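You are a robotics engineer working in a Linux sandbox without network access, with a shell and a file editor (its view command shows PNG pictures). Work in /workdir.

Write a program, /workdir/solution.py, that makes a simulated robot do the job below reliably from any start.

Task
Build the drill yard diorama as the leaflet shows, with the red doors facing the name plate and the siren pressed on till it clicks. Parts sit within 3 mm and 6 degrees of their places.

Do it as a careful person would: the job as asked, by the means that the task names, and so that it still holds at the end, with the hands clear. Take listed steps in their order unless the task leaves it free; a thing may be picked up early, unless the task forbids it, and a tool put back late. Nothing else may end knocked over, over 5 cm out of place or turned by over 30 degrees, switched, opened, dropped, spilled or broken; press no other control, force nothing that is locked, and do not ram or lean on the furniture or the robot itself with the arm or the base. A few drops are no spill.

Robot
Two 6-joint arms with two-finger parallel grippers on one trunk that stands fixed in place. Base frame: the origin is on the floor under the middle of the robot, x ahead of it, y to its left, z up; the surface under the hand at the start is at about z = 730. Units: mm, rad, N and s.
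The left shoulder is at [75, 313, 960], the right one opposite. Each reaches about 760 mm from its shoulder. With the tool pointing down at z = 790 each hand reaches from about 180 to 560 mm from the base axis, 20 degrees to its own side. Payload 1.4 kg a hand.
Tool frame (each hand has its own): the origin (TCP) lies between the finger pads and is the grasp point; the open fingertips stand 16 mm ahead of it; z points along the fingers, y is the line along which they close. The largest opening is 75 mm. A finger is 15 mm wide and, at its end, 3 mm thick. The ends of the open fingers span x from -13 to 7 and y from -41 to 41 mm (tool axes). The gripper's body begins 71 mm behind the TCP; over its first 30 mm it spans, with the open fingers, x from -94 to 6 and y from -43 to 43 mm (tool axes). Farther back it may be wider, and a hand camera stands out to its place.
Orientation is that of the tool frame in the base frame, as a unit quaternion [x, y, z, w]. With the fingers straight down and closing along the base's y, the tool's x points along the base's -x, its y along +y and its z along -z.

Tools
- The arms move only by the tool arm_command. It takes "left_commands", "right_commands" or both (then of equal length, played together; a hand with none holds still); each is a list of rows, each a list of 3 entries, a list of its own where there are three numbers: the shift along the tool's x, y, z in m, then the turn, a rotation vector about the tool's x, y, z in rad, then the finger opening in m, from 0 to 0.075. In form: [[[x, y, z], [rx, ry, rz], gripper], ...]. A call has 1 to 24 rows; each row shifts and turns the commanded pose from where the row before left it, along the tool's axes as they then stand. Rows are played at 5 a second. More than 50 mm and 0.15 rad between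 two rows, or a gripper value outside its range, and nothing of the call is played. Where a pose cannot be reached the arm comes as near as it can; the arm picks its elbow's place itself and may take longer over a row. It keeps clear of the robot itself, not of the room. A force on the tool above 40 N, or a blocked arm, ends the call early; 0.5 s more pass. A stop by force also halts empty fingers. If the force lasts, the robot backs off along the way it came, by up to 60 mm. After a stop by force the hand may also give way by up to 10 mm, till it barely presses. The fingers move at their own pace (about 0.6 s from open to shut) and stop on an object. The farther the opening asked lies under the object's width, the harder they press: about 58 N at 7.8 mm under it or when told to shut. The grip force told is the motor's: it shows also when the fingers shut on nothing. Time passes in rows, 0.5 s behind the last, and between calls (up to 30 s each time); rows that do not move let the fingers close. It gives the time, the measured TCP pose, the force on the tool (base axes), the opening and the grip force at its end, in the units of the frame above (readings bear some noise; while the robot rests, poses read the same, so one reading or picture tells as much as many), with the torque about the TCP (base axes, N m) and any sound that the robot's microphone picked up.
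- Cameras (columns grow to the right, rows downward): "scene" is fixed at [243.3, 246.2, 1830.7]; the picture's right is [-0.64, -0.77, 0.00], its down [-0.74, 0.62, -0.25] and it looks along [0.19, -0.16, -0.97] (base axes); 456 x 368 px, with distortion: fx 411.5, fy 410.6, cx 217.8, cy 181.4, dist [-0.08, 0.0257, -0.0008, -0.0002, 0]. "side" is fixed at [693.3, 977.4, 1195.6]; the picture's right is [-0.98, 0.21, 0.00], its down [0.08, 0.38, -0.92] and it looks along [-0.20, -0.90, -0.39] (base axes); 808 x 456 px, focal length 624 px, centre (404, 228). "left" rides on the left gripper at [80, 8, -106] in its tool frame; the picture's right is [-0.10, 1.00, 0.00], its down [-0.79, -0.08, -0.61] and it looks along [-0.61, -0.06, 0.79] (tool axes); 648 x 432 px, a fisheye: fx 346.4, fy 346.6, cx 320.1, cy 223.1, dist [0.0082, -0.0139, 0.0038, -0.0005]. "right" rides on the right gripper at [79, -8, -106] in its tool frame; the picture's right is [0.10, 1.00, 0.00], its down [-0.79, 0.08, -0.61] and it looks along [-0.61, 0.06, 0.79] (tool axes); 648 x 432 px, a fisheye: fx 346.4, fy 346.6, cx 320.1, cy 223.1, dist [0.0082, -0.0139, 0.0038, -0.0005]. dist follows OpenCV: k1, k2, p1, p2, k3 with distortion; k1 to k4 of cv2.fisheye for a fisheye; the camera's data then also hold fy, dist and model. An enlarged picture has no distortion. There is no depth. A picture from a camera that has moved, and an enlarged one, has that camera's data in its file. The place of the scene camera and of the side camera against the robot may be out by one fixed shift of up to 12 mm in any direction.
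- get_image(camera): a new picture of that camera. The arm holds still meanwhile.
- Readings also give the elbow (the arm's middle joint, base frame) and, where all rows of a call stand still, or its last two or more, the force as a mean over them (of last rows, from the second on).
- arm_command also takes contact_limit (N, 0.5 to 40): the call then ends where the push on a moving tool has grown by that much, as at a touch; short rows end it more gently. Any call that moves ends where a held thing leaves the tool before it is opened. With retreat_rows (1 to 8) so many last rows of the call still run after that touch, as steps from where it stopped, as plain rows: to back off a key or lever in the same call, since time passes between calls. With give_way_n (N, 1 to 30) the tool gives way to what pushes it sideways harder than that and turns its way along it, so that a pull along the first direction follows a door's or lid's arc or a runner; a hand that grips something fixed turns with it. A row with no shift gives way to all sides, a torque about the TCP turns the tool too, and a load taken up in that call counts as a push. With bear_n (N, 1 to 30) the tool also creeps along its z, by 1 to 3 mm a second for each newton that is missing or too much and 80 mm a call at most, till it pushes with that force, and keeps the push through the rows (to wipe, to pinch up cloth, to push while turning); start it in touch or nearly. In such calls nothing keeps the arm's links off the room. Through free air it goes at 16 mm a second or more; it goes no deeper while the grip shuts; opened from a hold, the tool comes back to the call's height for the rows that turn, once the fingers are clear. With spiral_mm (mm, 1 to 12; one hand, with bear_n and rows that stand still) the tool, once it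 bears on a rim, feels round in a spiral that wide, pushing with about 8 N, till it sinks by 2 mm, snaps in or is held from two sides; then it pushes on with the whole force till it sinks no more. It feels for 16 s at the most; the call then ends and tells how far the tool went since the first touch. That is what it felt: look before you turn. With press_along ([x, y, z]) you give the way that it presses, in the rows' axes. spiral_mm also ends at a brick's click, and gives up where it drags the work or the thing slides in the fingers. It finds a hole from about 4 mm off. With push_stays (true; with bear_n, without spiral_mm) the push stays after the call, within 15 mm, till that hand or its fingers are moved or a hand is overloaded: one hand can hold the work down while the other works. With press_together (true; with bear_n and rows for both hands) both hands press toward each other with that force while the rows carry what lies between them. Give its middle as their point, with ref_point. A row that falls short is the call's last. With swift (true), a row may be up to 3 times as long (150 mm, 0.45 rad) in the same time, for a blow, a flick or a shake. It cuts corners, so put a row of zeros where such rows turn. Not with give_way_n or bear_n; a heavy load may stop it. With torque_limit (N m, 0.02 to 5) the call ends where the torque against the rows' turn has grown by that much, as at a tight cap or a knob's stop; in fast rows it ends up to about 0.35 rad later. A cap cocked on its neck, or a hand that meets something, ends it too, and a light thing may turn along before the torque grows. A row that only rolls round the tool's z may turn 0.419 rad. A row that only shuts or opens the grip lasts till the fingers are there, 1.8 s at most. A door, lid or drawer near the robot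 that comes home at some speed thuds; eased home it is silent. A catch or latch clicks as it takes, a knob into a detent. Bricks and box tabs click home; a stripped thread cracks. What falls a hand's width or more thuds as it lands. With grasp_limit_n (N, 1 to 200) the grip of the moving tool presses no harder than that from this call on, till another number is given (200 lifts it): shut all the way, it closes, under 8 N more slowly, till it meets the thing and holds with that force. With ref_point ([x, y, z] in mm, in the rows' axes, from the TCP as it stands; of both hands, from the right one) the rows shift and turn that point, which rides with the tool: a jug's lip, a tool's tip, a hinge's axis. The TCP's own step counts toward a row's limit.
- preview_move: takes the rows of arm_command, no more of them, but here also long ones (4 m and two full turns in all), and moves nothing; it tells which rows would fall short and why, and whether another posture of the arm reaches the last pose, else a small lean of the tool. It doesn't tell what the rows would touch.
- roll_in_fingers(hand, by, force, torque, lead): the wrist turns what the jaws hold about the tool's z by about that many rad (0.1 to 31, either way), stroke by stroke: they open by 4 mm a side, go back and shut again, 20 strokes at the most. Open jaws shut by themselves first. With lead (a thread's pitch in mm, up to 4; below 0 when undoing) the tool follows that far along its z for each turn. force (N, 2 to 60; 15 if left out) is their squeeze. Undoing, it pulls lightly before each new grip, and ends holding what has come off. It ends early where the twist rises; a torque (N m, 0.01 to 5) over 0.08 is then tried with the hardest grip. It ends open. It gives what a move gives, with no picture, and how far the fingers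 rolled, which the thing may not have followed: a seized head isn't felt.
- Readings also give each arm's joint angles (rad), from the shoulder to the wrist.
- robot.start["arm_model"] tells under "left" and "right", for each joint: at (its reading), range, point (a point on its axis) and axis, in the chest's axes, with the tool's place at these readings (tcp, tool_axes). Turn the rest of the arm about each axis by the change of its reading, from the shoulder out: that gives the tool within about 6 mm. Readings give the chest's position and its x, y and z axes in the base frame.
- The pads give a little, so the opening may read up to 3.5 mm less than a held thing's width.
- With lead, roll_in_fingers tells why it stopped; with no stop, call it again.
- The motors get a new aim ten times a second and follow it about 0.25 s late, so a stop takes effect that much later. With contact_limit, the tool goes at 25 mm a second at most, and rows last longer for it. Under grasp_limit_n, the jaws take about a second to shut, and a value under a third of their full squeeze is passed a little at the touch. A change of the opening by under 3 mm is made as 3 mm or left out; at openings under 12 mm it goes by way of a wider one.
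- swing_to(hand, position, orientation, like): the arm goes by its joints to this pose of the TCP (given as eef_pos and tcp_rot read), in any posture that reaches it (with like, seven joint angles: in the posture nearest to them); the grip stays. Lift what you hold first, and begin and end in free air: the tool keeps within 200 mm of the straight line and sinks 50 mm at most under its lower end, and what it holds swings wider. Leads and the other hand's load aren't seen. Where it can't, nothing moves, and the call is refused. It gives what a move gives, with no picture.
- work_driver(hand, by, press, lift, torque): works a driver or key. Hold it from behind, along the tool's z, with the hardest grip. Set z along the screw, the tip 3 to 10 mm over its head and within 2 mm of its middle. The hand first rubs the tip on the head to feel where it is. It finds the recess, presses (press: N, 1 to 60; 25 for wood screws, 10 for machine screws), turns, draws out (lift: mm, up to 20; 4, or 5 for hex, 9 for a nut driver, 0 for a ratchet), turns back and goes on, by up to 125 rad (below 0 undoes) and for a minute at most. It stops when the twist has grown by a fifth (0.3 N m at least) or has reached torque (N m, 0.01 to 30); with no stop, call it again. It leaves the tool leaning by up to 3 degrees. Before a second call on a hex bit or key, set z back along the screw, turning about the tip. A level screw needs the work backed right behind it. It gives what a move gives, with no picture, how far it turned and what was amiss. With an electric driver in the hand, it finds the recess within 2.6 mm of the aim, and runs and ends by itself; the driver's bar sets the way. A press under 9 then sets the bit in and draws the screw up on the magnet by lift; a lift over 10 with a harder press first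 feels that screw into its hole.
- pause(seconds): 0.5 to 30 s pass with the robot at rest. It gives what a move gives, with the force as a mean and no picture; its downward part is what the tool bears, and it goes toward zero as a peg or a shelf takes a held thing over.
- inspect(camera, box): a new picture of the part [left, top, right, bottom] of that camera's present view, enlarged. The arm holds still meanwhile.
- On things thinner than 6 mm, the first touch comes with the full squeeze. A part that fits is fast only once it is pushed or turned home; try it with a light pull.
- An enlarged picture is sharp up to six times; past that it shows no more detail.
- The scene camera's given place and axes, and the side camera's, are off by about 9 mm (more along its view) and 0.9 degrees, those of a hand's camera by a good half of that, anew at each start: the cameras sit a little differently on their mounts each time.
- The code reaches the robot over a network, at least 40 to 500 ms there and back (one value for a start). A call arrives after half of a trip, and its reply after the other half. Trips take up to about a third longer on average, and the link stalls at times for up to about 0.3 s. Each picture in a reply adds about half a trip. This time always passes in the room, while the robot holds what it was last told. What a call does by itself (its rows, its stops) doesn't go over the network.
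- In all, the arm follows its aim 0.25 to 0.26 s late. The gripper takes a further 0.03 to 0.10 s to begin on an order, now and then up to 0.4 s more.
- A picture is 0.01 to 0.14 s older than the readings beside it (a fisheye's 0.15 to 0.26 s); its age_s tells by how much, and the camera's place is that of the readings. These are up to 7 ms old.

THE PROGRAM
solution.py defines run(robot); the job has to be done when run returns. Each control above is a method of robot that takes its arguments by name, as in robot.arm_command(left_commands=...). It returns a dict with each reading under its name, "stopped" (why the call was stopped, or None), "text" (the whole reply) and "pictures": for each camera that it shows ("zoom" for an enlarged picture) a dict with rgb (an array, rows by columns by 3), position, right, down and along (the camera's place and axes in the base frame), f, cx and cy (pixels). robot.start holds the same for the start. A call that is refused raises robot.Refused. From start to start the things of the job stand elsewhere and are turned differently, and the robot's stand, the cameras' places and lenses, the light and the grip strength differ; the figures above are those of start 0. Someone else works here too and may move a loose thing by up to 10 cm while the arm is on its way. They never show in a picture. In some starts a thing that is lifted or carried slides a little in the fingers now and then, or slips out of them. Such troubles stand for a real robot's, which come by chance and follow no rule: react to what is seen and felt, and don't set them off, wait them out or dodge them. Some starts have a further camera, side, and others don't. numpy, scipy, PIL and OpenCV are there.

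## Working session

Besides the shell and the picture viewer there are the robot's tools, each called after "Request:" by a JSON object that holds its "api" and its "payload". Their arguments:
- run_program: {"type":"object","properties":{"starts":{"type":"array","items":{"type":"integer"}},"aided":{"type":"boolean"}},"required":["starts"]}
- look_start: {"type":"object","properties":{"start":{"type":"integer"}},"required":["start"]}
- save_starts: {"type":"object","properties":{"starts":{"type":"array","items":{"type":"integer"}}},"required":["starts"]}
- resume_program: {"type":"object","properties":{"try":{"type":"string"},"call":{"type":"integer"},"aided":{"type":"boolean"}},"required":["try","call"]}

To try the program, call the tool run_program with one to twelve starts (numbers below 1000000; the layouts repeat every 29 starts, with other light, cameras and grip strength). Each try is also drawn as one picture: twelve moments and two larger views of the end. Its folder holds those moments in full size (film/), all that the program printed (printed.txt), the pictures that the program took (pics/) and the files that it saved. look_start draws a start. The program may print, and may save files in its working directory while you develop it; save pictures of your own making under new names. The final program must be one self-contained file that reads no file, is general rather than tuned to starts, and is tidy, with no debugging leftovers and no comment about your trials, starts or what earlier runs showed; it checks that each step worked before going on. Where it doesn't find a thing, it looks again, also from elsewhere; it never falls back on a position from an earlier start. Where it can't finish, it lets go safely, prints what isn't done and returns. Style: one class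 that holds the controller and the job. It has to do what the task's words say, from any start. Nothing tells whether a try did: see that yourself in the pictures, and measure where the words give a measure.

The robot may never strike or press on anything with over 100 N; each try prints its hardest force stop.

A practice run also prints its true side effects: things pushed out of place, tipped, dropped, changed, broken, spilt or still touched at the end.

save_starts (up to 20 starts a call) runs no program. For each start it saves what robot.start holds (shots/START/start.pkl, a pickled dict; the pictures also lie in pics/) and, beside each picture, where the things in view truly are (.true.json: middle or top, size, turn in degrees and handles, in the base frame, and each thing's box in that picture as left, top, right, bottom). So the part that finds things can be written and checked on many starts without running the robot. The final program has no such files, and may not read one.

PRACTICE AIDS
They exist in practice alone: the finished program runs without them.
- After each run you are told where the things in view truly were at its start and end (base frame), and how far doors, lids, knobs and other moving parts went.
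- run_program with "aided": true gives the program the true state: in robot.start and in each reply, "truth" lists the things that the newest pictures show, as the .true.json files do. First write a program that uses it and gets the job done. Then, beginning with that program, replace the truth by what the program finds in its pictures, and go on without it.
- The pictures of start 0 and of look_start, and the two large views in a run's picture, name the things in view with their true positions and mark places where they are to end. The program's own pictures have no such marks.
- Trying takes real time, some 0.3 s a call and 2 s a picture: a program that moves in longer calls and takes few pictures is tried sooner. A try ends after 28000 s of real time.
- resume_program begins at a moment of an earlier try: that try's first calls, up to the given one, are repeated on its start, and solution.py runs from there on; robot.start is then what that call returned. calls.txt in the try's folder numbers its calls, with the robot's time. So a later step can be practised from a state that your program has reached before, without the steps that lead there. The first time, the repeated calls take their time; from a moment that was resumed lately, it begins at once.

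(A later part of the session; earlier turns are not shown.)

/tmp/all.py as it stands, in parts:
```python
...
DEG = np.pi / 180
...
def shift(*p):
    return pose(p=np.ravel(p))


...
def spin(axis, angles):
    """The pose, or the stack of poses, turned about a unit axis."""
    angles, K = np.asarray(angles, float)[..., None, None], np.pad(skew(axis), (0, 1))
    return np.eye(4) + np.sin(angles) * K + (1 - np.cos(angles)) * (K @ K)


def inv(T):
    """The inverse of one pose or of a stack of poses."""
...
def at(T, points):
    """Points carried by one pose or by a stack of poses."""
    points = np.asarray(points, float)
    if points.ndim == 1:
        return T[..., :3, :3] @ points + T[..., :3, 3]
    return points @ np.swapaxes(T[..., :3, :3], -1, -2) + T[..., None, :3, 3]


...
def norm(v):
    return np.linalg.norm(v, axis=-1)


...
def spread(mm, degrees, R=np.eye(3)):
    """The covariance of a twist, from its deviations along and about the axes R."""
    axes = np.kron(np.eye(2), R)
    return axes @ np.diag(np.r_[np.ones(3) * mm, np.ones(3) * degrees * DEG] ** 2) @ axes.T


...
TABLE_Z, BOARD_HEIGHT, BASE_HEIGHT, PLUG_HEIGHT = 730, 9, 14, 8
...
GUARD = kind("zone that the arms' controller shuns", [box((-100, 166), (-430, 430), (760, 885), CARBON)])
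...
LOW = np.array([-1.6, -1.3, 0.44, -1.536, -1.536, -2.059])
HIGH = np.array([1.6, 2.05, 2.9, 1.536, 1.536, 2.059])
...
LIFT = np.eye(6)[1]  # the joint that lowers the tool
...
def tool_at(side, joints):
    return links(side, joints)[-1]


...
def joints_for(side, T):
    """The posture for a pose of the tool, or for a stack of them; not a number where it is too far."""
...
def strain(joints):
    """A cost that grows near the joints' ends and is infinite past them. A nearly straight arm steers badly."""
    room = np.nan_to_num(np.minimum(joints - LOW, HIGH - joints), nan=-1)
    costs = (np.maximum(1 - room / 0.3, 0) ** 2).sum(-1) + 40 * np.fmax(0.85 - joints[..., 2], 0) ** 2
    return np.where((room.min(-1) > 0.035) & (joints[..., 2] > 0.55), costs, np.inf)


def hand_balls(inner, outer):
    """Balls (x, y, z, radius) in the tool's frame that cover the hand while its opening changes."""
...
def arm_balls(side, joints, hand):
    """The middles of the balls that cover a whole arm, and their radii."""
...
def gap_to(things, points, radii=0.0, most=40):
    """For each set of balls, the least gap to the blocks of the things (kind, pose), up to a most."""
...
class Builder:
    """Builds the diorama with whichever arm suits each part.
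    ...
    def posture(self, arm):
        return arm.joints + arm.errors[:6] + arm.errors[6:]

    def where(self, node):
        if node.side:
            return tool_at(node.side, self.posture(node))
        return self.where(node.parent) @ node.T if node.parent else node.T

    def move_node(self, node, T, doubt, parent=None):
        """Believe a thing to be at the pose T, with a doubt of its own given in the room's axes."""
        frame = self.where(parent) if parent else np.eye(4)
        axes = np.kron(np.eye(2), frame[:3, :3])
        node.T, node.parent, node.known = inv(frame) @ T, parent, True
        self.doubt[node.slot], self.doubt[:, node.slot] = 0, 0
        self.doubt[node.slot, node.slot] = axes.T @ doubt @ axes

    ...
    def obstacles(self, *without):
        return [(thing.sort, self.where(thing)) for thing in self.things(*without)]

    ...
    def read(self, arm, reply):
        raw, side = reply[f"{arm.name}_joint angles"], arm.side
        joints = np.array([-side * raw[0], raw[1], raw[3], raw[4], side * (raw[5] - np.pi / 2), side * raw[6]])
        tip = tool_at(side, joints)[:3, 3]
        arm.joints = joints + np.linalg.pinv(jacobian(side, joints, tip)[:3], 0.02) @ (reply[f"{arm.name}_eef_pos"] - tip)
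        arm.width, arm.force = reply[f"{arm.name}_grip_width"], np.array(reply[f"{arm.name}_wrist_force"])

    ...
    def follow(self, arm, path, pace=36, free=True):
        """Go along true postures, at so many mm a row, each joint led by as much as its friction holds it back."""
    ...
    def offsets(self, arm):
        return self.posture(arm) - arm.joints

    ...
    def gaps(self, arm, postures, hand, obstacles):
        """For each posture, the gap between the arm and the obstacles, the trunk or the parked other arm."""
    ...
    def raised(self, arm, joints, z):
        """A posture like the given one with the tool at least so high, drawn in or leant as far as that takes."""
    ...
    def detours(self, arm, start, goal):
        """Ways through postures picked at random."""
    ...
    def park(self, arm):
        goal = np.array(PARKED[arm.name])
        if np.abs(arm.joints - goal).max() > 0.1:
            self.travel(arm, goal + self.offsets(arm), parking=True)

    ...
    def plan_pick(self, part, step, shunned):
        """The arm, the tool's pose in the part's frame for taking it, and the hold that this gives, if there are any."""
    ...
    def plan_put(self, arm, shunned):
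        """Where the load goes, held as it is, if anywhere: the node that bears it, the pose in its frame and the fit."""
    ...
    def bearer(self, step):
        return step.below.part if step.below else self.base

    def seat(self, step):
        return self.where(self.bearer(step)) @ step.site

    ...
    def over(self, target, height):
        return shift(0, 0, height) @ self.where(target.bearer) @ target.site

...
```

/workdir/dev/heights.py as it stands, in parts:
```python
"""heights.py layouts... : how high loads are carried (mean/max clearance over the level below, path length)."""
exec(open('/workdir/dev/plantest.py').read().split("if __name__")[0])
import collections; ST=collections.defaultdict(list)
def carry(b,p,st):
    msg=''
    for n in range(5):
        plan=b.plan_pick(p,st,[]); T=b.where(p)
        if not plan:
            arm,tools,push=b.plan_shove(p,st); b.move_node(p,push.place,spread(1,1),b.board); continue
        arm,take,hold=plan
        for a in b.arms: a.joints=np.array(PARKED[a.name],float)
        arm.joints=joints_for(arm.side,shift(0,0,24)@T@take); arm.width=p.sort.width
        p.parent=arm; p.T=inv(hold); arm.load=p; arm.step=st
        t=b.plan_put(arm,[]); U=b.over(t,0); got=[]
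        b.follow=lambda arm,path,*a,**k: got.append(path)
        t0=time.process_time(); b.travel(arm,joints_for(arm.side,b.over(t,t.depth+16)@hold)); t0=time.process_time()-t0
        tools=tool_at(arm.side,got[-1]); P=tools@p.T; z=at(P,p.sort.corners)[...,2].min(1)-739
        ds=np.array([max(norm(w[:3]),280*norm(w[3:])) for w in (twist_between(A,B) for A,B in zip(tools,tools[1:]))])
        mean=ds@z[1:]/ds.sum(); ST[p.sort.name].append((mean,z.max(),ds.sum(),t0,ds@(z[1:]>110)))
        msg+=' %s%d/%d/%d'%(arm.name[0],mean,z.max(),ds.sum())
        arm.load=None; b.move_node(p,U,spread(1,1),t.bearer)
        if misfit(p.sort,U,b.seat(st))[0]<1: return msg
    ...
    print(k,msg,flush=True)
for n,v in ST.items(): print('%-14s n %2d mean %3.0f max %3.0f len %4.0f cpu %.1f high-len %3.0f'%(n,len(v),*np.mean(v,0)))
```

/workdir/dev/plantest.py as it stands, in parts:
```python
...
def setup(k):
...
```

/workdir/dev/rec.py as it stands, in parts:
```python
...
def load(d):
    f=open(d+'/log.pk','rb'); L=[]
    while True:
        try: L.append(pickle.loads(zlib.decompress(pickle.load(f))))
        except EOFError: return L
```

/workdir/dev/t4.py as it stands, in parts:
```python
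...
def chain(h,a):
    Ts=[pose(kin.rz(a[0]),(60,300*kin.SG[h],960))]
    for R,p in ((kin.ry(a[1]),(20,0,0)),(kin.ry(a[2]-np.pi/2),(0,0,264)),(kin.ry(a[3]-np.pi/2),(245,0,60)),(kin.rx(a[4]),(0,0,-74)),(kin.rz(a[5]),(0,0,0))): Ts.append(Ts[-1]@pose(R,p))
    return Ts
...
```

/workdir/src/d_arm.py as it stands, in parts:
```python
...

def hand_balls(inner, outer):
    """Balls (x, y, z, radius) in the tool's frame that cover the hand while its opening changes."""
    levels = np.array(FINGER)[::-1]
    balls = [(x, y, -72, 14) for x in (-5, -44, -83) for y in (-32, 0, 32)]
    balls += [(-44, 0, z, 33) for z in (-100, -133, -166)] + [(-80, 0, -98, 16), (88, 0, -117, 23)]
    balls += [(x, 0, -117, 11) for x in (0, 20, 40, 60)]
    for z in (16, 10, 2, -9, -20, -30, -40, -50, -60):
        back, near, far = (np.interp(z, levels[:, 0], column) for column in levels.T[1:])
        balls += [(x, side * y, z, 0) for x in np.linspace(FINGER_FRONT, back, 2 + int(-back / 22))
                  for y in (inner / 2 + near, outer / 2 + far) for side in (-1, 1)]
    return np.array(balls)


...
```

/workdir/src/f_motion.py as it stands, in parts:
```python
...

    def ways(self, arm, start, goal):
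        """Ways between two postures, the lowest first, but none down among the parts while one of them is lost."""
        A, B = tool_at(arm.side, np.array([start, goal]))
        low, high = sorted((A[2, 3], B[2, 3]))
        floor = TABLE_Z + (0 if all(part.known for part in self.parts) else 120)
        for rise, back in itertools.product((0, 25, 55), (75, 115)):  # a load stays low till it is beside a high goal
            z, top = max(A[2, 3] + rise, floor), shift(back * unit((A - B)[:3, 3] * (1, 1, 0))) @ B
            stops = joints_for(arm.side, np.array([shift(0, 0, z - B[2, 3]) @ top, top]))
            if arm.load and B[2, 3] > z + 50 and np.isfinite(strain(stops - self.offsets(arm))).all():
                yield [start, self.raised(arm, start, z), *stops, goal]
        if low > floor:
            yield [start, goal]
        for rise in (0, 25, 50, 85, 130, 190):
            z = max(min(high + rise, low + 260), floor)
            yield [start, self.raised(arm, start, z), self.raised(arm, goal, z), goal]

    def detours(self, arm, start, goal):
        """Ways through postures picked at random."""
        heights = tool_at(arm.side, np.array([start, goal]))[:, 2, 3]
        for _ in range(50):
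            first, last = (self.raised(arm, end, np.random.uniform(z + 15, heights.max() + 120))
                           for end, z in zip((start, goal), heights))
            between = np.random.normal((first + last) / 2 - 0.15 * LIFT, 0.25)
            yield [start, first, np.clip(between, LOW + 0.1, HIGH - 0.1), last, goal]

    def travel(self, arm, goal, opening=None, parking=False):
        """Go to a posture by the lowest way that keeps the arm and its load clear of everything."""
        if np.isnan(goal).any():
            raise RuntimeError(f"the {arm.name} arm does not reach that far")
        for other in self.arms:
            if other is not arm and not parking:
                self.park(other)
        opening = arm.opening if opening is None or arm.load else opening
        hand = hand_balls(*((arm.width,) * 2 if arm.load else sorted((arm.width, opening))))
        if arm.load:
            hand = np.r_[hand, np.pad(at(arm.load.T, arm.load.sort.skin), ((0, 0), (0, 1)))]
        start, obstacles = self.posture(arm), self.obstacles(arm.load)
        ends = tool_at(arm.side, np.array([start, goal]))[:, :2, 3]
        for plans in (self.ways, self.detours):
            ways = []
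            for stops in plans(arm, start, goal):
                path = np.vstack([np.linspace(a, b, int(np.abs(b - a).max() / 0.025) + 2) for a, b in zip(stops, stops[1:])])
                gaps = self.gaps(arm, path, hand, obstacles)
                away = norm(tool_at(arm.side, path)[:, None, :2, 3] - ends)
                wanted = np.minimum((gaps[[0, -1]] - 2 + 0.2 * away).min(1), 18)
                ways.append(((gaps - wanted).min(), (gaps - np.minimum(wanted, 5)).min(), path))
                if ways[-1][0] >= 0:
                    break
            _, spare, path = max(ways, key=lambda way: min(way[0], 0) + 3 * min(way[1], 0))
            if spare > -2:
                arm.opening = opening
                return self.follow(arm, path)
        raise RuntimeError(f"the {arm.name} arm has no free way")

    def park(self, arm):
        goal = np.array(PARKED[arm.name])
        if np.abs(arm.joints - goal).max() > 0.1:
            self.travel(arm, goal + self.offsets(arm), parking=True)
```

```bash
cd /workdir; cp -r src /tmp/src_028; python3 - <<'E'
s=open('/workdir/dev/heights.py').read()
s=s.replace("b.follow=lambda arm,path,*a,**k: got.append(path)","b.follow=lambda arm,path,*a,**k: got.append(path); rows=[]; b.send=lambda arm,c,**k: rows.extend(c)")
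s=s.replace("        mean=ds@z[1:]/ds.sum();","""        arm.drag=np.zeros(6); Builder.follow(b,arm,got[-1],free=False); R=np.vstack([arm.joints]+rows); tt=np.arange(0,len(R)+1,.1)
        F=np.array([np.interp(tt,np.arange(len(R)),c) for c in R.T]).T; q=F[0].copy(); Q=[]
        for f in F: q=q+(f-q)*.02/.15; Q.append(q)
        hand=np.r_[hand_balls(arm.width,arm.width),np.pad(at(p.T,p.sort.skin),((0,0),(0,1)))]; Q=np.array(Q)
        g=b.gaps(arm,Q,hand,b.obstacles(p)); far=norm(tool_at(arm.side,Q)[:,None,:3,3]-tools[[0,-1],:3,3]).min(1)>35; G=g[far].min() if far.any() else 40
        mean=ds@z[1:]/ds.sum();""")
s=s.replace("ds@(z[1:]>110)))","ds@(z[1:]>110),G))").replace("' %s%d/%d/%d'%(arm.name[0],mean,z.max(),ds.sum())","' %s%d/%d/g%d'%(arm.name[0],mean,ds.sum(),G)").replace("high-len %3.0f'","high-len %3.0f gap %.0f'")
open('/workdir/dev/heights.py','w').write(s)
E
cd dev; (python3 heights.py 0 1 2 5 7 > /tmp/h1.txt 2>&1 & python3 heights.py 9 10 11 12 15 > /tmp/h2.txt 2>&1; wait); grep "|" /tmp/h1.txt /tmp/h2.txt -h
cat > /tmp/e1.py <<'E'
import sys; sys.path.insert(0,'/workdir/dev'); from ed import *
cut('f_motion','    def ways(self','    def detours(self','''    def ways(self, arm, start, goal):
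        """Ways between two postures, the lowest first, but none down among the parts while one of them is lost."""
        A, B = tool_at(arm.side, np.array([start, goal]))
        low, high = sorted((A[2, 3], B[2, 3]))
        floor = TABLE_Z + (0 if all(part.known for part in self.parts) else 120)
        ways = [[start, goal]] if low > floor else []
        for rise in (0, 25, 50, 85, 130, 190):
            z = max(min(high + rise, low + 260), floor)
            ways.append([start, self.raised(arm, start, z), self.raised(arm, goal, z), goal])
        if not arm.load:
            return ways
        for rise in (0, 25, 55):  # a load goes round things rather than over them, and stays low till it is beside its goal
            z = max(A[2, 3] + rise, floor)
            first, last = self.raised(arm, start, z), self.raised(arm, goal, z)
            for back, yaw in itertools.product((75, 115), range(0, 360, 45)):
                top = shift(back * at(spin(Z, yaw * DEG), X)) @ tool_at(arm.side, last)
                stops = joints_for(arm.side, np.array([shift(0, 0, z - top[2, 3]) @ top, top]))
                if np.isfinite(strain(stops - self.offsets(arm))).all():
                    ways.append([start, first, *stops, last, goal])

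        def exposure(stops):
            places = tool_at(arm.side, np.array(stops))[:, :3, 3]
            return np.abs(np.diff(stops, axis=0)).max(1) @ (places[1:, 2] + places[:-1, 2] - 2 * TABLE_Z)
        return sorted(ways, key=exposure)

''')
E
python3 /tmp/e1.py; (python3 heights.py 0 1 2 5 7 > /tmp/h1.txt 2>&1 & python3 heights.py 9 10 11 12 15 > /tmp/h2.txt 2>&1; wait); cat /tmp/h1.txt /tmp/h2.txt
```

```text
0  |bu r62/661/g38 |ho l105/771/g32 l101/928/g25 |ro l95/374/g39 |st l41/439/g18 |st l109/1069/g32 |st l134/362/g18 |de l177/535/g36 |si l207/825/g40 |po r179/838/g21 |po r55/311/g28
1  |bu r39/638/g26 r87/685/g21 |ho r38/625/g32 l78/412/g21 |ro l102/443/g36 |st l68/853/g25 |st l105/438/g39 |st l130/657/g20 |de l178/516/g40 |si l205/735/g36 |po l185/875/g8 |po r55/315/g24
2  |bu r69/459/g40 |ho r78/348/g21 |ro l99/293/g40 |st l65/842/g36 |st l106/485/g40 |st l75/493/g20 |de l184/628/g39 |si l189/481/g40 |po l185/875/g8 |po r55/315/g24
5  |bu r65/557/g39 |ho r88/458/g22 r82/1002/g23 |ro r84/336/g19 |st l106/694/g20 |st l105/573/g39 |st l132/303/g38 |de l165/473/g19 |si l195/572/g33 |po r177/842/g22 |po r57/320/g21
7  |bu r109/638/g34 |ho r68/510/g24 |ro r70/1419/g35 |st l58/666/g18 |st l103/387/g22 |st l138/449/g37 |de l185/585/g40 |si l194/538/g39 |po r178/840/g17 |po r56/426/g29
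9  |bu r86/385/g21 |ho r121/611/g31 l78/327/g19 |ro l113/716/g27 |st l58/213/g39 |st l108/688/g38 |st r129/308/g37 |de l191/828/g39 |si l189/523/g13 |po l185/875/g8 |po r55/315/g24
10  |bu r45/400/g20 |ho r75/266/g21 |ro r87/517/g19 |st l18/169/g18 l60/212/g21 |st l100/310/g38 |st l147/607/g39 |de l192/814/g40 |si l118/425/g2 |po r177/856/g19 |po r55/315/g25
11  |bu r64/312/g29 |ho r132/746/g31 r114/515/g20 |ro r100/306/g39 |st l39/226/g20 |st l107/793/g39 |st r137/588/g26 |de l168/492/g21 |si the left arm has no  |po r174/1818/g16 |po r56/317/g22
12  |bu r65/346/g19 |ho r75/263/g22 |ro l94/554/g24 |st l67/940/g34 |st l103/429/g38 |st l139/459/g34 |de l197/946/g40 |si l205/769/g39 |po r177/856/g19 |po r55/315/g25
15  |bu r63/693/g30 |ho r77/458/g22 |ro r104/508/g39 |st l65/814/g28 |st l103/431/g38 |st l140/412/g40 |de l168/456/g24 |si l211/579/g17 |po r174/1818/g16 |po r56/317/g22
0  |bu r38/724/g19 |ho l94/371/g23 |ro l95/374/g39 |st l41/439/g18 |st l83/1132/g18 |st l155/419/g17 |de l177/535/g36 |si l207/825/g40 |po r44/547/g20 |po r55/311/g28
1  |bu r37/709/g21 r87/685/g21 |ho r38/625/g32 l73/467/g19 |ro l102/443/g36 |st l50/900/g20 |st l105/438/g39 |st l130/657/g20 |de l94/580/g19 |si l205/735/g36 |po l185/875/g8 |po r47/296/g24
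2  |bu r52/507/g22 |ho r72/335/g20 |ro l111/352/g40 |st l49/889/g20 |st l106/485/g40 |st l138/423/g36 |de l184/628/g39 |si l189/481/g40 |po l185/875/g8 |po r47/296/g24
5  |bu r50/604/g24 |ho r88/458/g22 r44/1039/g19 |ro r84/336/g19 |st l44/620/g20 |st l105/573/g39 |st l146/361/g40 |de l105/472/g17 |si l195/572/g33 |po r177/842/g22 |po r48/335/g27
7  |bu r48/601/g24 |ho r66/561/g29 |ro r70/1419/g35 |st l46/753/g25 |st l103/387/g22 |st l138/449/g37 |de l185/585/g40 |si l194/538/g39 |po r47/542/g23 |po r48/482/g21
water butt     n  6 mean  53 max  62 len  639 cpu 0.2 high-len  19 gap 22
pump house     n  7 mean  68 max  81 len  551 cpu 0.4 high-len  28 gap 24
roof           n  5 mean  93 max 112 len  585 cpu 0.3 high-len 128 gap 34
ground storey  n  5 mean  47 max  49 len  721 cpu 0.3 high-len   0 gap 21
window storey  n 10 mean 121 max 141 len  533 cpu 0.4 high-len 334 gap 31
roof deck      n  5 mean 149 max 207 len  560 cpu 0.3 high-len 377 gap 31
siren          n  5 mean 198 max 236 len  631 cpu 0.3 high-len 552 gap 38
lantern post   n 10 mean  89 max 106 len  541 cpu 0.3 high-len 210 gap 21
9  |bu r50/356/g23 |ho r121/611/g31 l72/319/g19 |ro l113/716/g27 |st l47/202/g25 |st l108/688/g38 |st r129/308/g37 |de l78/893/g19 |si l189/523/g13 |po l185/875/g8 |po r47/296/g24
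10  |bu r45/400/g20 |ho r69/249/g20 |ro r87/517/g19 |st l18/169/g18 l60/212/g21 |st l100/310/g38 |st l147/607/g39 |de l192/814/g40 |si l118/425/g2 |po r177/856/g19 |po r47/296/g25
11  |bu r49/336/g22 |ho r132/746/g31 r51/470/g19 |ro r100/306/g39 |st l39/226/g20 |st l107/793/g39 |st r137/588/g26 |de l168/492/g21 |si l92/612/g12 |po r174/1818/g16 |po r47/296/g24
12  |bu r49/314/g22 |ho r69/244/g20 |ro l94/554/g24 |st l50/987/g20 |st l103/429/g38 |st l139/459/g34 |de l197/946/g40 |si l205/769/g39 |po r177/856/g19 |po r47/296/g25
15  |bu r39/763/g19 |ho r43/454/g24 |ro r104/508/g39 |st l49/861/g19 |st l103/431/g38 |st l99/475/g17 |de l168/456/g24 |si l107/582/g18 |po r174/1818/g16 |po r47/296/g24
water butt     n  5 mean  47 max  50 len  434 cpu 0.2 high-len   0 gap 22
pump house     n  7 mean  80 max  95 len  442 cpu 0.4 high-len 143 gap 24
roof           n  5 mean 100 max 114 len  521 cpu 0.3 high-len 243 gap 30
ground storey  n  6 mean  44 max  48 len  443 cpu 0.2 high-len   0 gap 21
window storey  n 10 mean 118 max 137 len  509 cpu 0.4 high-len 388 gap 35
roof deck      n  5 mean 161 max 209 len  721 cpu 0.3 high-len 513 gap 29
siren          n  5 mean 143 max 224 len  583 cpu 0.4 high-len 360 gap 17
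lantern post   n 10 mean 113 max 138 len  771 cpu 0.3 high-len 540 gap 21
```

```bash
cd /workdir; grep -n "def exposure" -B16 -A5 src/f_motion.py | head -40; cat > /tmp/q.py <<'E'
exec(open('/workdir/dev/plantest.py').read().split("if __name__")[0])
def probe(k,j):
    b=setup(k)
    for p,st in list(zip(b.parts,b.steps))[:j]: p.sort=st.sort; b.move_node(p,b.seat(st),spread(1,1),b.bearer(st)); st.part=p
    p,st=b.parts[j],b.steps[j]; arm,take,hold=b.plan_pick(p,st,[]); T=b.where(p)
    arm.joints=joints_for(arm.side,shift(0,0,24)@T@take); arm.width=p.sort.width
    p.parent=arm; p.T=inv(hold); arm.load=p; arm.step=st; t=b.plan_put(arm,[]); goal=joints_for(arm.side,b.over(t,t.depth+16)@hold)
    A,B=tool_at(arm.side,np.array([arm.joints,goal])); print(k,p.sort.name,arm.name,'from',A[:3,3].astype(int),arm.joints,'to',B[:3,3].astype(int),goal,'z',B[:3,2],'x',B[:3,0])
    hand=np.r_[hand_balls(arm.width,arm.width),np.pad(at(p.T,p.sort.skin),((0,0),(0,1)))]; obs=b.obstacles(p); ends=np.array([A,B])[:,:2,3]
    W=b.ways(arm,arm.joints,goal); print(len(W),'ways')
    for stops in W[:9]:
        path=np.vstack([np.linspace(a,c,int(np.abs(c-a).max()/0.025)+2) for a,c in zip(stops,stops[1:])]); g=b.gaps(arm,path,hand,obs)
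        away=norm(tool_at(arm.side,path)[:,None,:2,3]-ends); w=np.minimum((g[[0,-1]]-2+.2*away).min(1),18); i=(g-w).argmin()
        pts,r=arm_balls(arm.side,path[i:i+1],hand); who=min([(gap_to([o],pts,r)[0],o[0].name) for o in obs+[(GUARD,np.eye(4))]])
        print('  ',tool_at(arm.side,stops[2%len(stops)])[:3,3].astype(int),'gap %.0f want %.0f at'%(g[i],w[i]),tool_at(arm.side,path[i])[:3,3].astype(int),who[1][:10],'%.0f'%who[0])
for k,j in ((1,8),(5,8),(11,8),(10,7)): probe(k,j)
E
python3 /tmp/q.py
```

```text
144-        floor = TABLE_Z + (0 if all(part.known for part in self.parts) else 120)
145-        ways = [[start, goal]] if low > floor else []
146-        for rise in (0, 25, 50, 85, 130, 190):
147-            z = max(min(high + rise, low + 260), floor)
148-            ways.append([start, self.raised(arm, start, z), self.raised(arm, goal, z), goal])
149-        if not arm.load:
150-            return ways
151-        for rise in (0, 25, 55):  # a load goes round things rather than over them, and stays low till it is beside its goal
152-            z = max(A[2, 3] + rise, floor)
153-            first, last = self.raised(arm, start, z), self.raised(arm, goal, z)
154-            for back, yaw in itertools.product((75, 115), range(0, 360, 45)):
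155-                top = shift(back * at(spin(Z, yaw * DEG), X)) @ tool_at(arm.side, last)
156-                stops = joints_for(arm.side, np.array([shift(0, 0, z - top[2, 3]) @ top, top]))
157-                if np.isfinite(strain(stops - self.offsets(arm))).all():
158-                    ways.append([start, first, *stops, last, goal])
159-
160:        def exposure(stops):
161-            places = tool_at(arm.side, np.array(stops))[:, :3, 3]
162-            return np.abs(np.diff(stops, axis=0)).max(1) @ (places[1:, 2] + places[:-1, 2] - 2 * TABLE_Z)
163-        return sorted(ways, key=exposure)
164-
165-    def detours(self, arm, start, goal):
1 lantern post left from [ 434 -212  796] [-1.    1.17  0.89  0.35  0.33  0.35] to [361 218 805] [-0.02  0.19  2.53 -0.06 -0.65 -0.86] z [ 0.35 -0.61 -0.71] x [-0.35  0.61 -0.71]
53 ways
   [414 165 796] gap -42 want 18 at [431 147 795] window sto -38
   [436 218 796] gap -43 want 18 at [474 168 792] window sto -38
   [442 137 796] gap -43 want 18 at [446 132 795] window sto -38
   [ 434 -212  796] gap -47 want 18 at [449 135 806] roof deck -43
   [414 271 796] gap -42 want 18 at [517  68 787] window sto -37
   [476 218 796] gap -50 want 18 at [524  73 787] window sto -45
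   [361 218 805] gap -49 want 18 at [448 137 808] roof deck -44
   [361 293 796] gap -38 want 18 at [483 172 789] roof deck -33
   [361 143 796] gap -20 want 18 at [422  78 797] pump house -19
5 lantern post right from [ 489 -307  795] [ 0.33  0.91  1.61  0.69 -0.78  1.47] to [406 113 804] [ 1.15  1.12  1.15  0.72 -0.77  1.8 ] z [ 0.68 -0.18 -0.71] x [ 0.68 -0.18  0.71]
34 ways
   [ 489 -307  795] gap -29 want 18 at [ 509 -168  796] pump house -24
   [406 113 804] gap -23 want 18 at [ 509 -155  803] pump house -19
   [459  60 795] gap -26 want 18 at [ 514 -163  791] pump house -22
   [481 113 795] gap -47 want 18 at [537 -74 791] window sto -47
   [331 113 795] gap -19 want 18 at [ 489 -157  795] roof -16
   [406  38 795] gap -15 want 18 at [ 489 -155  792] roof -11
   [459  60 820] gap -20 want 18 at [455  65 820] window sto -17
   [406 113 829] gap -21 want 18 at [ 503 -102  828] roof deck -21
   [353  60 795] gap -11 want 18 at [ 478 -154  794] roof -7
11 lantern post right from [ 437 -324  796] [-0.43  0.64  2.07  0.37  0.65 -1.69] to [358 113 806] [ 1.22  1.03  1.24  0.8  -0.65  1.69] z [ 0.59 -0.16 -0.79] x [ 0.77 -0.21  0.61]
40 ways
   [283 113 796] gap -34 want 18 at [ 382 -129  734] table -33
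   [243 113 796] gap -63 want 18 at [243 113 796] zone that  -58
   [ 437 -324  796] gap -46 want 18 at [421 -55 757] roof deck -46
   [305 166 796] gap -39 want 18 at [410 -15 749] window sto -39
   [305  60 796] gap -35 want 18 at [ 368 -154  733] table -34
   [433 113 796] gap -45 want 18 at [476 -12 765] roof deck -45
   [411  60 796] gap -37 want 18 at [ 420 -183  731] table -36
   [358 113 806] gap -46 want 18 at [421 -55 760] roof deck -46
   [276  31 796] gap -40 want 18 at [276  31 796] zone that  -34
10 siren left from [ 237 -170  775] [-1.12  1.17  0.84  1.2  -0.52 -1.69] to [436 127 971] [-0.32  0.54  1.17  1.4  -0.52 -1.5 ] z [-0.13 -0.48 -0.87] x [ 0.22  0.84 -0.5 ]
34 ways
   [ 237 -170  775] gap 3 want 18 at [432  85 951] roof deck 4
   [436  52 775] gap -28 want 18 at [436  52 775] window sto -23
   [436 202 775] gap -55 want 17 at [437 110 776] window sto -50
   [436  52 800] gap -26 want 18 at [439  51 813] roof deck -21
   [383  74 775] gap -46 want 18 at [377  13 777] window sto -41
   [436  12 775] gap -23 want 18 at [438  11 781] pump house -23
   [436 202 800] gap -46 want 18 at [436 100 802] roof deck -42
   [436  52 830] gap -22 want 18 at [424  17 831] roof deck -17
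   [355  46 775] gap -34 want 18 at [351 -10 777] window sto -28
```

```bash
cd /workdir; cat > /tmp/e1.py <<'E'
import sys; sys.path.insert(0,'/workdir/dev'); from ed import *
cut('f_motion','        for rise in (0, 25, 55):  # a load','    def detours(self','''        for rise in (0, 25, 55):  # a load goes round things rather than over them, and stays low till it is beside its goal
            z = max(A[2, 3] + rise, floor)
            first, last = self.raised(arm, start, z), self.raised(arm, goal, z)
            for back, yaw in itertools.product((75, 115), range(0, 360, 45)):
                poses = tool_at(arm.side, np.vstack([np.linspace(first, last, 5), last]))
                poses[-1, :3, 3] += back * at(spin(Z, yaw * DEG), X)
                poses[:-1, :3, 3] = np.linspace(poses[0, :3, 3], (*poses[-1, :2, 3], z), 5)
                stops = joints_for(arm.side, poses)
                if np.isfinite(strain(stops - self.offsets(arm))).all():
                    ways.append([start, *stops, last, goal])

        def exposure(stops):
            heights = tool_at(arm.side, np.array(stops))[:, 2, 3] - TABLE_Z
            return np.abs(np.diff(stops, axis=0)).max(1) @ (heights[1:] + heights[:-1])
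        return sorted(ways, key=exposure)

''')
cut('f_motion','        for plans in (self.ways, self.detours):','    def park(self','''        ways = []
        for plans in (self.ways, self.detours):
            for stops in plans(arm, start, goal):
                path = np.vstack([np.linspace(a, b, int(np.abs(b - a).max() / 0.025) + 2) for a, b in zip(stops, stops[1:])])
                gaps = self.gaps(arm, path, hand, obstacles)
                away = norm(tool_at(arm.side, path)[:, None, :2, 3] - ends)
                wanted = np.minimum((gaps[[0, -1]] - 2 + 0.2 * away).min(1), 18)
                ways.append(((gaps - wanted).min(), (gaps - np.minimum(wanted, 5)).min(), path))
                if ways[-1][0] >= 0:
                    break
            lack, spare, path = max(ways, key=lambda way: min(way[0], 0) + 3 * min(way[1], 0))
            if lack > -6 and spare > -2:
                break
        if spare <= -2:
            raise RuntimeError(f"the {arm.name} arm has no free way")
        arm.opening = opening
        self.follow(arm, path)

''')
E
python3 /tmp/e1.py; cd dev; (python3 heights.py 0 1 2 5 7 > /tmp/h1.txt 2>&1 & python3 heights.py 9 10 11 12 15 > /tmp/h2.txt 2>&1; wait); cat /tmp/h1.txt /tmp/h2.txt
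```

```text
0  |bu r62/661/g38 |ho l56/732/g18 l70/915/g24 |ro l95/374/g39 |st l41/439/g18 |st l109/1069/g32 |st l155/419/g17 |de l108/586/g19 |si l207/825/g40 |po r47/571/g31 |po r55/311/g28
1  |bu r37/709/g32 r87/685/g21 |ho r40/699/g27 l72/469/g19 |ro l102/443/g36 |st l46/900/g20 |st l105/438/g39 |st l130/657/g20 |de l94/580/g19 |si l205/735/g36 |po l47/575/g27 |po r47/294/g25
2  |bu r48/507/g21 |ho r78/348/g21 |ro l111/352/g40 |st l47/889/g20 |st l106/485/g40 |st l138/423/g36 |de l87/692/g19 |si l189/481/g40 |po l47/575/g27 |po r47/294/g25
5  |bu r48/604/g25 |ho r88/458/g22 r82/1002/g23 |ro r84/336/g19 |st l46/621/g23 |st l105/573/g39 |st l146/361/g40 |de l105/469/g17 |si l103/599/g26 |po r74/569/g33 |po r47/335/g28
7  |bu r47/562/g25 |ho r69/566/g29 |ro r70/1419/g35 |st l47/713/g25 |st l103/387/g22 |st l138/449/g37 |de l106/649/g19 |si l194/538/g39 |po r47/566/g32 |po r56/426/g29
water butt     n  6 mean  55 max  64 len  622 cpu 0.2 high-len  19 gap 27
pump house     n  8 mean  70 max  81 len  649 cpu 0.3 high-len   0 gap 23
roof           n  5 mean  93 max 112 len  585 cpu 0.2 high-len 128 gap 34
ground storey  n  5 mean  46 max  49 len  713 cpu 0.2 high-len   0 gap 22
window storey  n 10 mean 124 max 142 len  526 cpu 0.2 high-len 430 gap 33
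roof deck      n  5 mean 100 max 194 len  596 cpu 0.2 high-len 196 gap 19
siren          n  5 mean 180 max 232 len  636 cpu 0.2 high-len 496 gap 36
lantern post   n 10 mean  52 max  54 len  452 cpu 0.1 high-len   0 gap 29
9  |bu r48/299/g26 |ho r121/611/g31 l71/319/g19 |ro l113/716/g27 |st l47/202/g25 |st l108/688/g38 |st r129/308/g37 |de l78/893/g19 |si l189/523/g13 |po l47/575/g27 |po r47/294/g25
10  |bu r45/400/g20 |ho r69/248/g20 |ro r87/517/g19 |st l18/169/g18 l60/212/g21 |st l100/310/g38 |st l147/607/g39 |de l192/814/g40 |si l118/425/g2 |po r177/856/g19 |po r47/294/g26
11  |bu r48/335/g20 |ho r132/746/g31 r48/455/g18 |ro r100/306/g39 |st l39/226/g20 |st l107/793/g39 |st r137/588/g26 |de l168/492/g21 |si l92/595/g13 |po r174/1818/g16 |po r47/294/g25
12  |bu r48/309/g27 |ho r69/243/g20 |ro l94/554/g24 |st l46/987/g20 |st l103/429/g38 |st l139/459/g34 |de l197/946/g40 |si l205/769/g39 |po r177/856/g19 |po r47/294/g26
15  |bu r39/763/g19 |ho r77/458/g22 |ro r104/508/g39 |st l46/861/g19 |st l103/431/g38 |st l95/476/g17 |de l168/456/g24 |si l106/572/g27 |po r174/1818/g16 |po r47/294/g25
water butt     n  5 mean  46 max  49 len  422 cpu 0.1 high-len   0 gap 23
pump house     n  7 mean  84 max  99 len  441 cpu 0.3 high-len 143 gap 24
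roof           n  5 mean 100 max 114 len  521 cpu 0.2 high-len 243 gap 30
ground storey  n  6 mean  43 max  47 len  443 cpu 0.1 high-len   0 gap 21
window storey  n 10 mean 117 max 137 len  509 cpu 0.3 high-len 388 gap 35
roof deck      n  5 mean 161 max 209 len  721 cpu 0.2 high-len 513 gap 29
siren          n  5 mean 143 max 224 len  577 cpu 0.3 high-len 360 gap 19
lantern post   n 10 mean  99 max 119 len  740 cpu 0.2 high-len 469 gap 23
```

```bash
cd /workdir; python3 - <<'E'
s=open('/tmp/q.py').read()
s=s.replace("for stops in W[:9]:","out=[]\n    for stops in W+list(b.detours(arm,arm.joints,goal)):")
s=s.replace("        print('  ',tool_at(arm.side,stops[2%len(stops)])[:3,3].astype(int),","        out.append((g[i]-w[i],len(out),len(stops),tool_at(arm.side,stops[5 if len(stops)>6 else 2%len(stops)])[:3,3].astype(int),").replace("'%.0f'%who[0])","'%.0f'%who[0]))\n    for o in sorted([o for o in out if o[2]>4],key=lambda o:-o[0])[:6]: print('  ',*o[1:])")
s=s.replace("((1,8),(5,8),(11,8),(10,7))","((10,8),(11,8),(10,7),(0,7))")
open('/tmp/q.py','w').write(s)
E
python3 /tmp/q.py
```

```text
10 lantern post right from [ 441 -258  796] [ 0.43  0.95  1.45  1.05 -0.58  1.04] to [357 160 806] [ 1.23  1.02  1.26  0.61 -0.61  1.99] z [ 0.61 -0.   -0.79] x [ 0.79 -0.    0.61]
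22 ways
   23 5 [ 356   -4 1052] gap 13 want 11 at [ 441 -258  796] board 14
   25 5 [ 298   62 1241] gap 13 want 11 at [ 441 -258  796] board 14
   54 5 [357 -45 837] gap 13 want 11 at [ 441 -258  796] board 14
   58 5 [321 -49 847] gap 13 want 11 at [ 441 -258  796] board 14
   59 5 [294 -87 846] gap 13 want 11 at [ 441 -258  796] board 14
   60 5 [364 -36 852] gap 16 want 18 at [ 426 -148  840] roof 20
11 lantern post right from [ 437 -324  796] [-0.43  0.64  2.07  0.37  0.65 -1.69] to [358 113 806] [ 1.22  1.03  1.24  0.8  -0.65  1.69] z [ 0.59 -0.16 -0.79] x [ 0.77 -0.21  0.61]
40 ways
   59 5 [283   4 925] gap 13 want 11 at [ 437 -324  796] board 14
   66 5 [271  19 847] gap 19 want 18 at [309 -16 851] roof deck 23
   77 5 [ 199 -186  838] gap 16 want 18 at [ 199 -186  838] zone that  17
   36 9 [358  -1 851] gap 14 want 18 at [378 -71 850] roof 15
   24 9 [358  -1 821] gap 13 want 18 at [378 -62 819] roof 14
   71 5 [367  32 955] gap 8 want 18 at [376  45 906] window sto 9
10 siren left from [ 237 -170  775] [-1.12  1.17  0.84  1.2  -0.52 -1.69] to [436 127 971] [-0.32  0.54  1.17  1.4  -0.52 -1.5 ] z [-0.13 -0.48 -0.87] x [ 0.22  0.84 -0.5 ]
34 ways
   27 9 [321 127 800] gap 7 want 18 at [288   0 801] window sto 13
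   36 5 [537   0 995] gap -10 want 7 at [ 237 -170  807] zone that  19
   22 9 [321 127 775] gap -6 want 18 at [321 127 775] roof deck -6
   77 5 [ 404  -35 1124] gap -14 want 11 at [ 260 -169  834] base 40
   33 9 [321 127 830] gap -19 want 7 at [ 238 -171  823] zone that  29
   66 5 [ 514   74 1070] gap -15 want 13 at [ 265 -164  843] base 40
0 siren left from [392  21 785] [-0.66  0.69  1.7   0.49 -0.29 -0.82] to [529 171 972] [-0.3   0.79  0.74  1.33  0.29  0.79] z [ 0.33  0.19 -0.92] x [-0.8  -0.46 -0.38]
31 ways
   32 5 [ 497   22 1220] gap 16 want 14 at [529 171 972] roof deck 16
   33 5 [ 404  229 1194] gap 16 want 14 at [529 171 972] roof deck 16
   34 5 [ 482   34 1090] gap 16 want 14 at [529 171 972] roof deck 16
   36 5 [471 212 976] gap 16 want 14 at [529 171 972] roof deck 16
   37 5 [ 608  120 1047] gap 16 want 14 at [529 171 972] roof deck 16
   39 5 [ 493  178 1137] gap 16 want 14 at [529 171 972] roof deck 16
```

```bash
cd /workdir; cat > /tmp/e1.py <<'E'
import sys; sys.path.insert(0,'/workdir/dev'); from ed import *
cut('f_motion','    def ways(self','    def park(self','''    def ways(self, arm, start, goal, floor):
        """Ways between two postures that pass over things, the lowest first."""
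        low, high = sorted(tool_at(arm.side, np.array([start, goal]))[:, 2, 3])
        if low > floor:
            yield [start, goal]
        for rise in (0, 25, 50, 85, 130, 190):
            z = max(min(high + rise, low + 260), floor)
            yield [start, self.raised(arm, start, z), self.raised(arm, goal, z), goal]

    def bypasses(self, arm, start, goal):
        """Ways that stay low till they are beside the goal."""
        for z in tool_at(arm.side, start)[2, 3] + np.array([0, 25, 55]):
            first, last = self.raised(arm, start, z), self.raised(arm, goal, z)
            for back, yaw in itertools.product((75, 115), range(0, 360, 45)):
                poses = tool_at(arm.side, np.vstack([np.linspace(first, last, 5), last]))
                poses[-1, :3, 3] += back * at(spin(Z, yaw * DEG), X)
                poses[:-1, :3, 3] = np.linspace(poses[0, :3, 3], (*poses[-1, :2, 3], z), 5)
                stops = joints_for(arm.side, poses)
                if np.isfinite(strain(stops - self.offsets(arm))).all():
                    yield [start, *stops, last, goal]

    def detours(self, arm, start, goal):
        """Ways through postures picked at random."""
        heights = tool_at(arm.side, np.array([start, goal]))[:, 2, 3]
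        for _ in range(70):
            first, last = (self.raised(arm, end, np.random.uniform(z + 15, heights.max() + 120))
                           for end, z in zip((start, goal), heights))
            between = np.random.normal((first + last) / 2 - 0.15 * LIFT, 0.25)
            yield [start, first, np.clip(between, LOW + (0.1, 0.1, 0.4, 0.1, 0.1, 0.1), HIGH - 0.1), last, goal]

    def travel(self, arm, goal, opening=None, parking=False):
        """Go to a posture by a way that keeps the arm and its load clear of everything.

        A load is kept low so that it cannot fall far, but no way leads down among the parts while one of them is lost.
        """
        if np.isnan(goal).any():
            raise RuntimeError(f"the {arm.name} arm does not reach that far")
        for other in self.arms:
            if other is not arm and not parking:
                self.park(other)
        opening = arm.opening if opening is None or arm.load else opening
        hand = hand_balls(*((arm.width,) * 2 if arm.load else sorted((arm.width, opening))))
        start, obstacles, lost = self.posture(arm), self.obstacles(arm.load), not all(part.known for part in self.parts)
        plans = [self.ways(arm, start, goal, TABLE_Z + 120 * lost), self.detours(arm, start, goal)]
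        if arm.load:
            hand = np.r_[hand, np.pad(at(arm.load.T, arm.load.sort.skin), ((0, 0), (0, 1)))]
        if arm.load and not lost:
            plans = [sorted(itertools.chain(*plans, self.bypasses(arm, start, goal)), key=lambda stops: exposure(arm.side, stops))]
        ends, ways = tool_at(arm.side, np.array([start, goal]))[:, :2, 3], []
        for plan in plans:
            for stops in plan:
                path = np.vstack([np.linspace(a, b, int(np.abs(b - a).max() / 0.025) + 2) for a, b in zip(stops, stops[1:])])
                gaps = self.gaps(arm, path, hand, obstacles)
                away = norm(tool_at(arm.side, path)[:, None, :2, 3] - ends)
                wanted = np.minimum((gaps[[0, -1]] - 2 + 0.2 * away).min(1), 18)
                ways.append(((gaps - wanted).min(), (gaps - np.minimum(wanted, 5)).min(), path))
                if ways[-1][0] >= 0:
                    break
            lack, spare, path = max(ways, key=lambda way: min(way[0], 0) + 3 * min(way[1], 0))
            if lack > -6 and spare > -2:
                break
        if spare <= -2:
            raise RuntimeError(f"the {arm.name} arm has no free way")
        arm.opening = opening
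        self.follow(arm, path)

''')
sub('d_arm','def hand_balls(','''def exposure(side, stops):
    """How long and how high over the table a way through some postures carries a load."""
    heights = tool_at(side, np.array(stops))[:, 2, 3] - TABLE_Z
    return np.abs(np.diff(stops, axis=0)).max(1) @ (heights[1:] + heights[:-1])


def hand_balls(''')
E
python3 /tmp/e1.py; cd dev; (python3 heights.py 0 1 2 5 7 > /tmp/h1.txt 2>&1 & python3 heights.py 9 10 11 12 15 > /tmp/h2.txt 2>&1; wait); cat /tmp/h1.txt /tmp/h2.txt
```

```text
0  |bu r37/738/g22 |ho l47/669/g22 l70/915/g24 |ro l95/374/g39 |st l41/439/g18 |st l99/1048/g40 |st l128/387/g22 |de l155/453/g29 |si l131/656/g18 |po r47/571/g31 |po r55/311/g28
1  |bu r37/709/g32 r77/681/g22 |ho r40/699/g27 l72/469/g19 |ro l99/593/g33 |st l46/900/g20 |st l71/419/g18 |st l130/657/g20 |de l94/580/g19 |si l148/556/g21 |po l47/575/g27 |po r47/294/g25
2  |bu r48/507/g21 |ho r78/334/g13 |ro l111/352/g40 |st l43/879/g26 |st l78/477/g27 |st l122/456/g36 |de l124/825/g19 |si l147/463/g19 |po l47/575/g27 |po r47/294/g25
5  |bu r48/604/g25 |ho r88/458/g22 r82/1002/g23 |ro r84/336/g19 |st l46/621/g23 |st l74/585/g40 |st l146/361/g40 |de l105/469/g17 |si l160/519/g23 |po r74/569/g33 |po r47/335/g28
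7  |bu r47/562/g25 |ho r69/566/g29 |ro r69/1423/g30 |st l47/713/g25 |st l87/432/g22 |st l138/449/g37 |de l173/494/g40 |si l149/429/g23 |po r47/566/g32 |po r56/426/g29
water butt     n  6 mean  50 max  62 len  634 cpu 0.3 high-len   0 gap 25
pump house     n  8 mean  69 max  85 len  639 cpu 0.5 high-len   2 gap 23
roof           n  5 mean  92 max 125 len  616 cpu 0.4 high-len 154 gap 32
ground storey  n  5 mean  45 max  56 len  711 cpu 0.3 high-len   0 gap 23
window storey  n 10 mean 108 max 155 len  527 cpu 0.4 high-len 248 gap 31
roof deck      n  5 mean 131 max 209 len  565 cpu 0.3 high-len 307 gap 25
siren          n  5 mean 147 max 243 len  525 cpu 0.2 high-len 361 gap 21
lantern post   n 10 mean  52 max  54 len  452 cpu 0.3 high-len   0 gap 29
9  |bu r48/299/g26 |ho r75/473/g19 l71/319/g19 |ro l73/731/g23 |st l47/202/g25 |st l93/751/g38 |st r129/308/g37 |de l78/893/g19 |si l158/473/g9 |po l47/575/g27 |po r47/294/g25
10  |bu r45/400/g20 |ho r69/248/g20 |ro r87/517/g19 |st l18/169/g18 l60/212/g21 |st l100/310/g38 |st l112/543/g30 |de l163/692/g36 |si l118/425/g2 |po r119/639/g30 |po r47/294/g26
11  |bu r48/335/g20 |ho r89/708/g20 r48/455/g18 |ro r100/306/g39 |st l39/226/g20 |st l101/745/g38 |st r132/549/g27 |de l135/505/g21 |si l92/595/g13 |po r87/1506/g28 |po r47/294/g25
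12  |bu r48/309/g27 |ho r69/243/g20 |ro l97/549/g34 |st l46/987/g20 |st l65/398/g19 |st l135/607/g19 |de l131/1052/g36 |si l161/792/g24 |po r81/645/g31 |po r47/294/g26
15  |bu r39/763/g19 |ho r77/480/g20 |ro r104/508/g39 |st l46/861/g19 |st l103/431/g38 |st l92/737/g34 |de l152/534/g40 |si l186/491/g25 |po r160/1649/g16 |po r47/294/g25
water butt     n  5 mean  46 max  49 len  422 cpu 0.3 high-len   0 gap 23
pump house     n  7 mean  72 max  90 len  418 cpu 0.4 high-len  26 gap 20
roof           n  5 mean  93 max 115 len  523 cpu 0.4 high-len 191 gap 32
ground storey  n  6 mean  43 max  47 len  443 cpu 0.3 high-len   0 gap 21
window storey  n 10 mean 107 max 153 len  538 cpu 0.4 high-len 291 gap 32
roof deck      n  5 mean 132 max 221 len  736 cpu 0.4 high-len 410 gap 31
siren          n  5 mean 143 max 247 len  556 cpu 0.5 high-len 359 gap 15
lantern post   n 10 mean  73 max  95 len  649 cpu 0.4 high-len 218 gap 26
```

```bash
cd /workdir; sed -i 's/wanted = np.minimum((gaps\[\[0, -1\]\] - 2 + 0.2 \* away).min(1), 18)/wanted = np.minimum((gaps[[0, -1]] - 2 + 0.2 * away).min(1), 25 if arm.load else 18)/' src/f_motion.py; python3 - <<'E'
s=open('/workdir/dev/heights.py').read()
s=s.replace("        mean=ds@z[1:]/ds.sum();","""        if G<15:
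            i=np.flatnonzero(far)[g[far].argmin()]; pts,r=arm_balls(arm.side,Q[i:i+1],hand); who=min([(gap_to([o],pts,r)[0],o[0].name) for o in b.obstacles(p)+[(GUARD,np.eye(4))]])
            msg+=' [%s %.0f at %s planned %.0f ends %s]'%(who[1][:9],who[0],tool_at(arm.side,Q[i])[:3,3].astype(int),b.gaps(arm,got[-1],hand,b.obstacles(p)).min(),b.gaps(arm,got[-1][[0,-1]],hand,b.obstacles(p)).astype(int))
        mean=ds@z[1:]/ds.sum();""")
open('/workdir/dev/heights.py','w').write(s)
E
cd dev; (python3 heights.py 0 1 2 3 4 5 6 7 8 13 14 16 17 18 > /tmp/h1.txt 2>&1 & python3 heights.py 9 10 11 12 15 19 20 21 22 23 24 25 26 27 28 > /tmp/h2.txt 2>&1; wait); grep -h "n .* mean" /tmp/h2.txt; grep -h "|" /tmp/h1.txt /tmp/h2.txt | awk -F'|' '{for(i=2;i<=NF;i++) if($i~/\[|arm|hand/) print $1,$i}'
```

```text
water butt     n 15 mean  51 max  53 len  546 cpu 0.4 high-len   0 gap 28
pump house     n 18 mean  82 max 115 len  532 cpu 0.7 high-len 109 gap 23
roof           n 15 mean  98 max 130 len  481 cpu 0.5 high-len 175 gap 31
ground storey  n 16 mean  51 max  55 len  464 cpu 0.4 high-len   0 gap 27
window storey  n 30 mean 110 max 159 len  576 cpu 0.6 high-len 296 gap 33
roof deck      n 15 mean 154 max 249 len  711 cpu 0.5 high-len 470 gap 35
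siren          n 16 mean 157 max 261 len  574 cpu 0.5 high-len 372 gap 28
lantern post   n 30 mean  77 max 100 len  597 cpu 0.6 high-len 213 gap 26
1   po [roof deck 15 at [357 211 841] planned 9 ends [12  9]] l74/576/g10 
2   po [roof deck 15 at [357 211 841] planned 9 ends [12  9]] l74/576/g10 
13   ro [zone that 19 at [ 279 -175  820] planned 11 ends [10 14]] r95/361/g14 
16   si the left arm has no  
16   po [roof deck 15 at [357 211 841] planned 9 ends [12  9]] l74/576/g10 
18   po [roof deck 15 at [357 211 841] planned 9 ends [12  9]] l74/576/g10 
9   po [roof deck 15 at [357 211 841] planned 9 ends [12  9]] l74/576/g10 
10   si [roof deck 3 at [432  83 950] planned 3 ends [ 8 15]] l118/425/g2 
11   si [base 14 at [320  37 786] planned 9 ends [ 9 15]] l92/595/g13 
23   si [zone that 33 at [ 253 -121  823] planned 4 ends [ 5 15]] l198/525/g10 
27   po [roof deck 15 at [357 211 841] planned 9 ends [12  9]] l74/576/g10 
```

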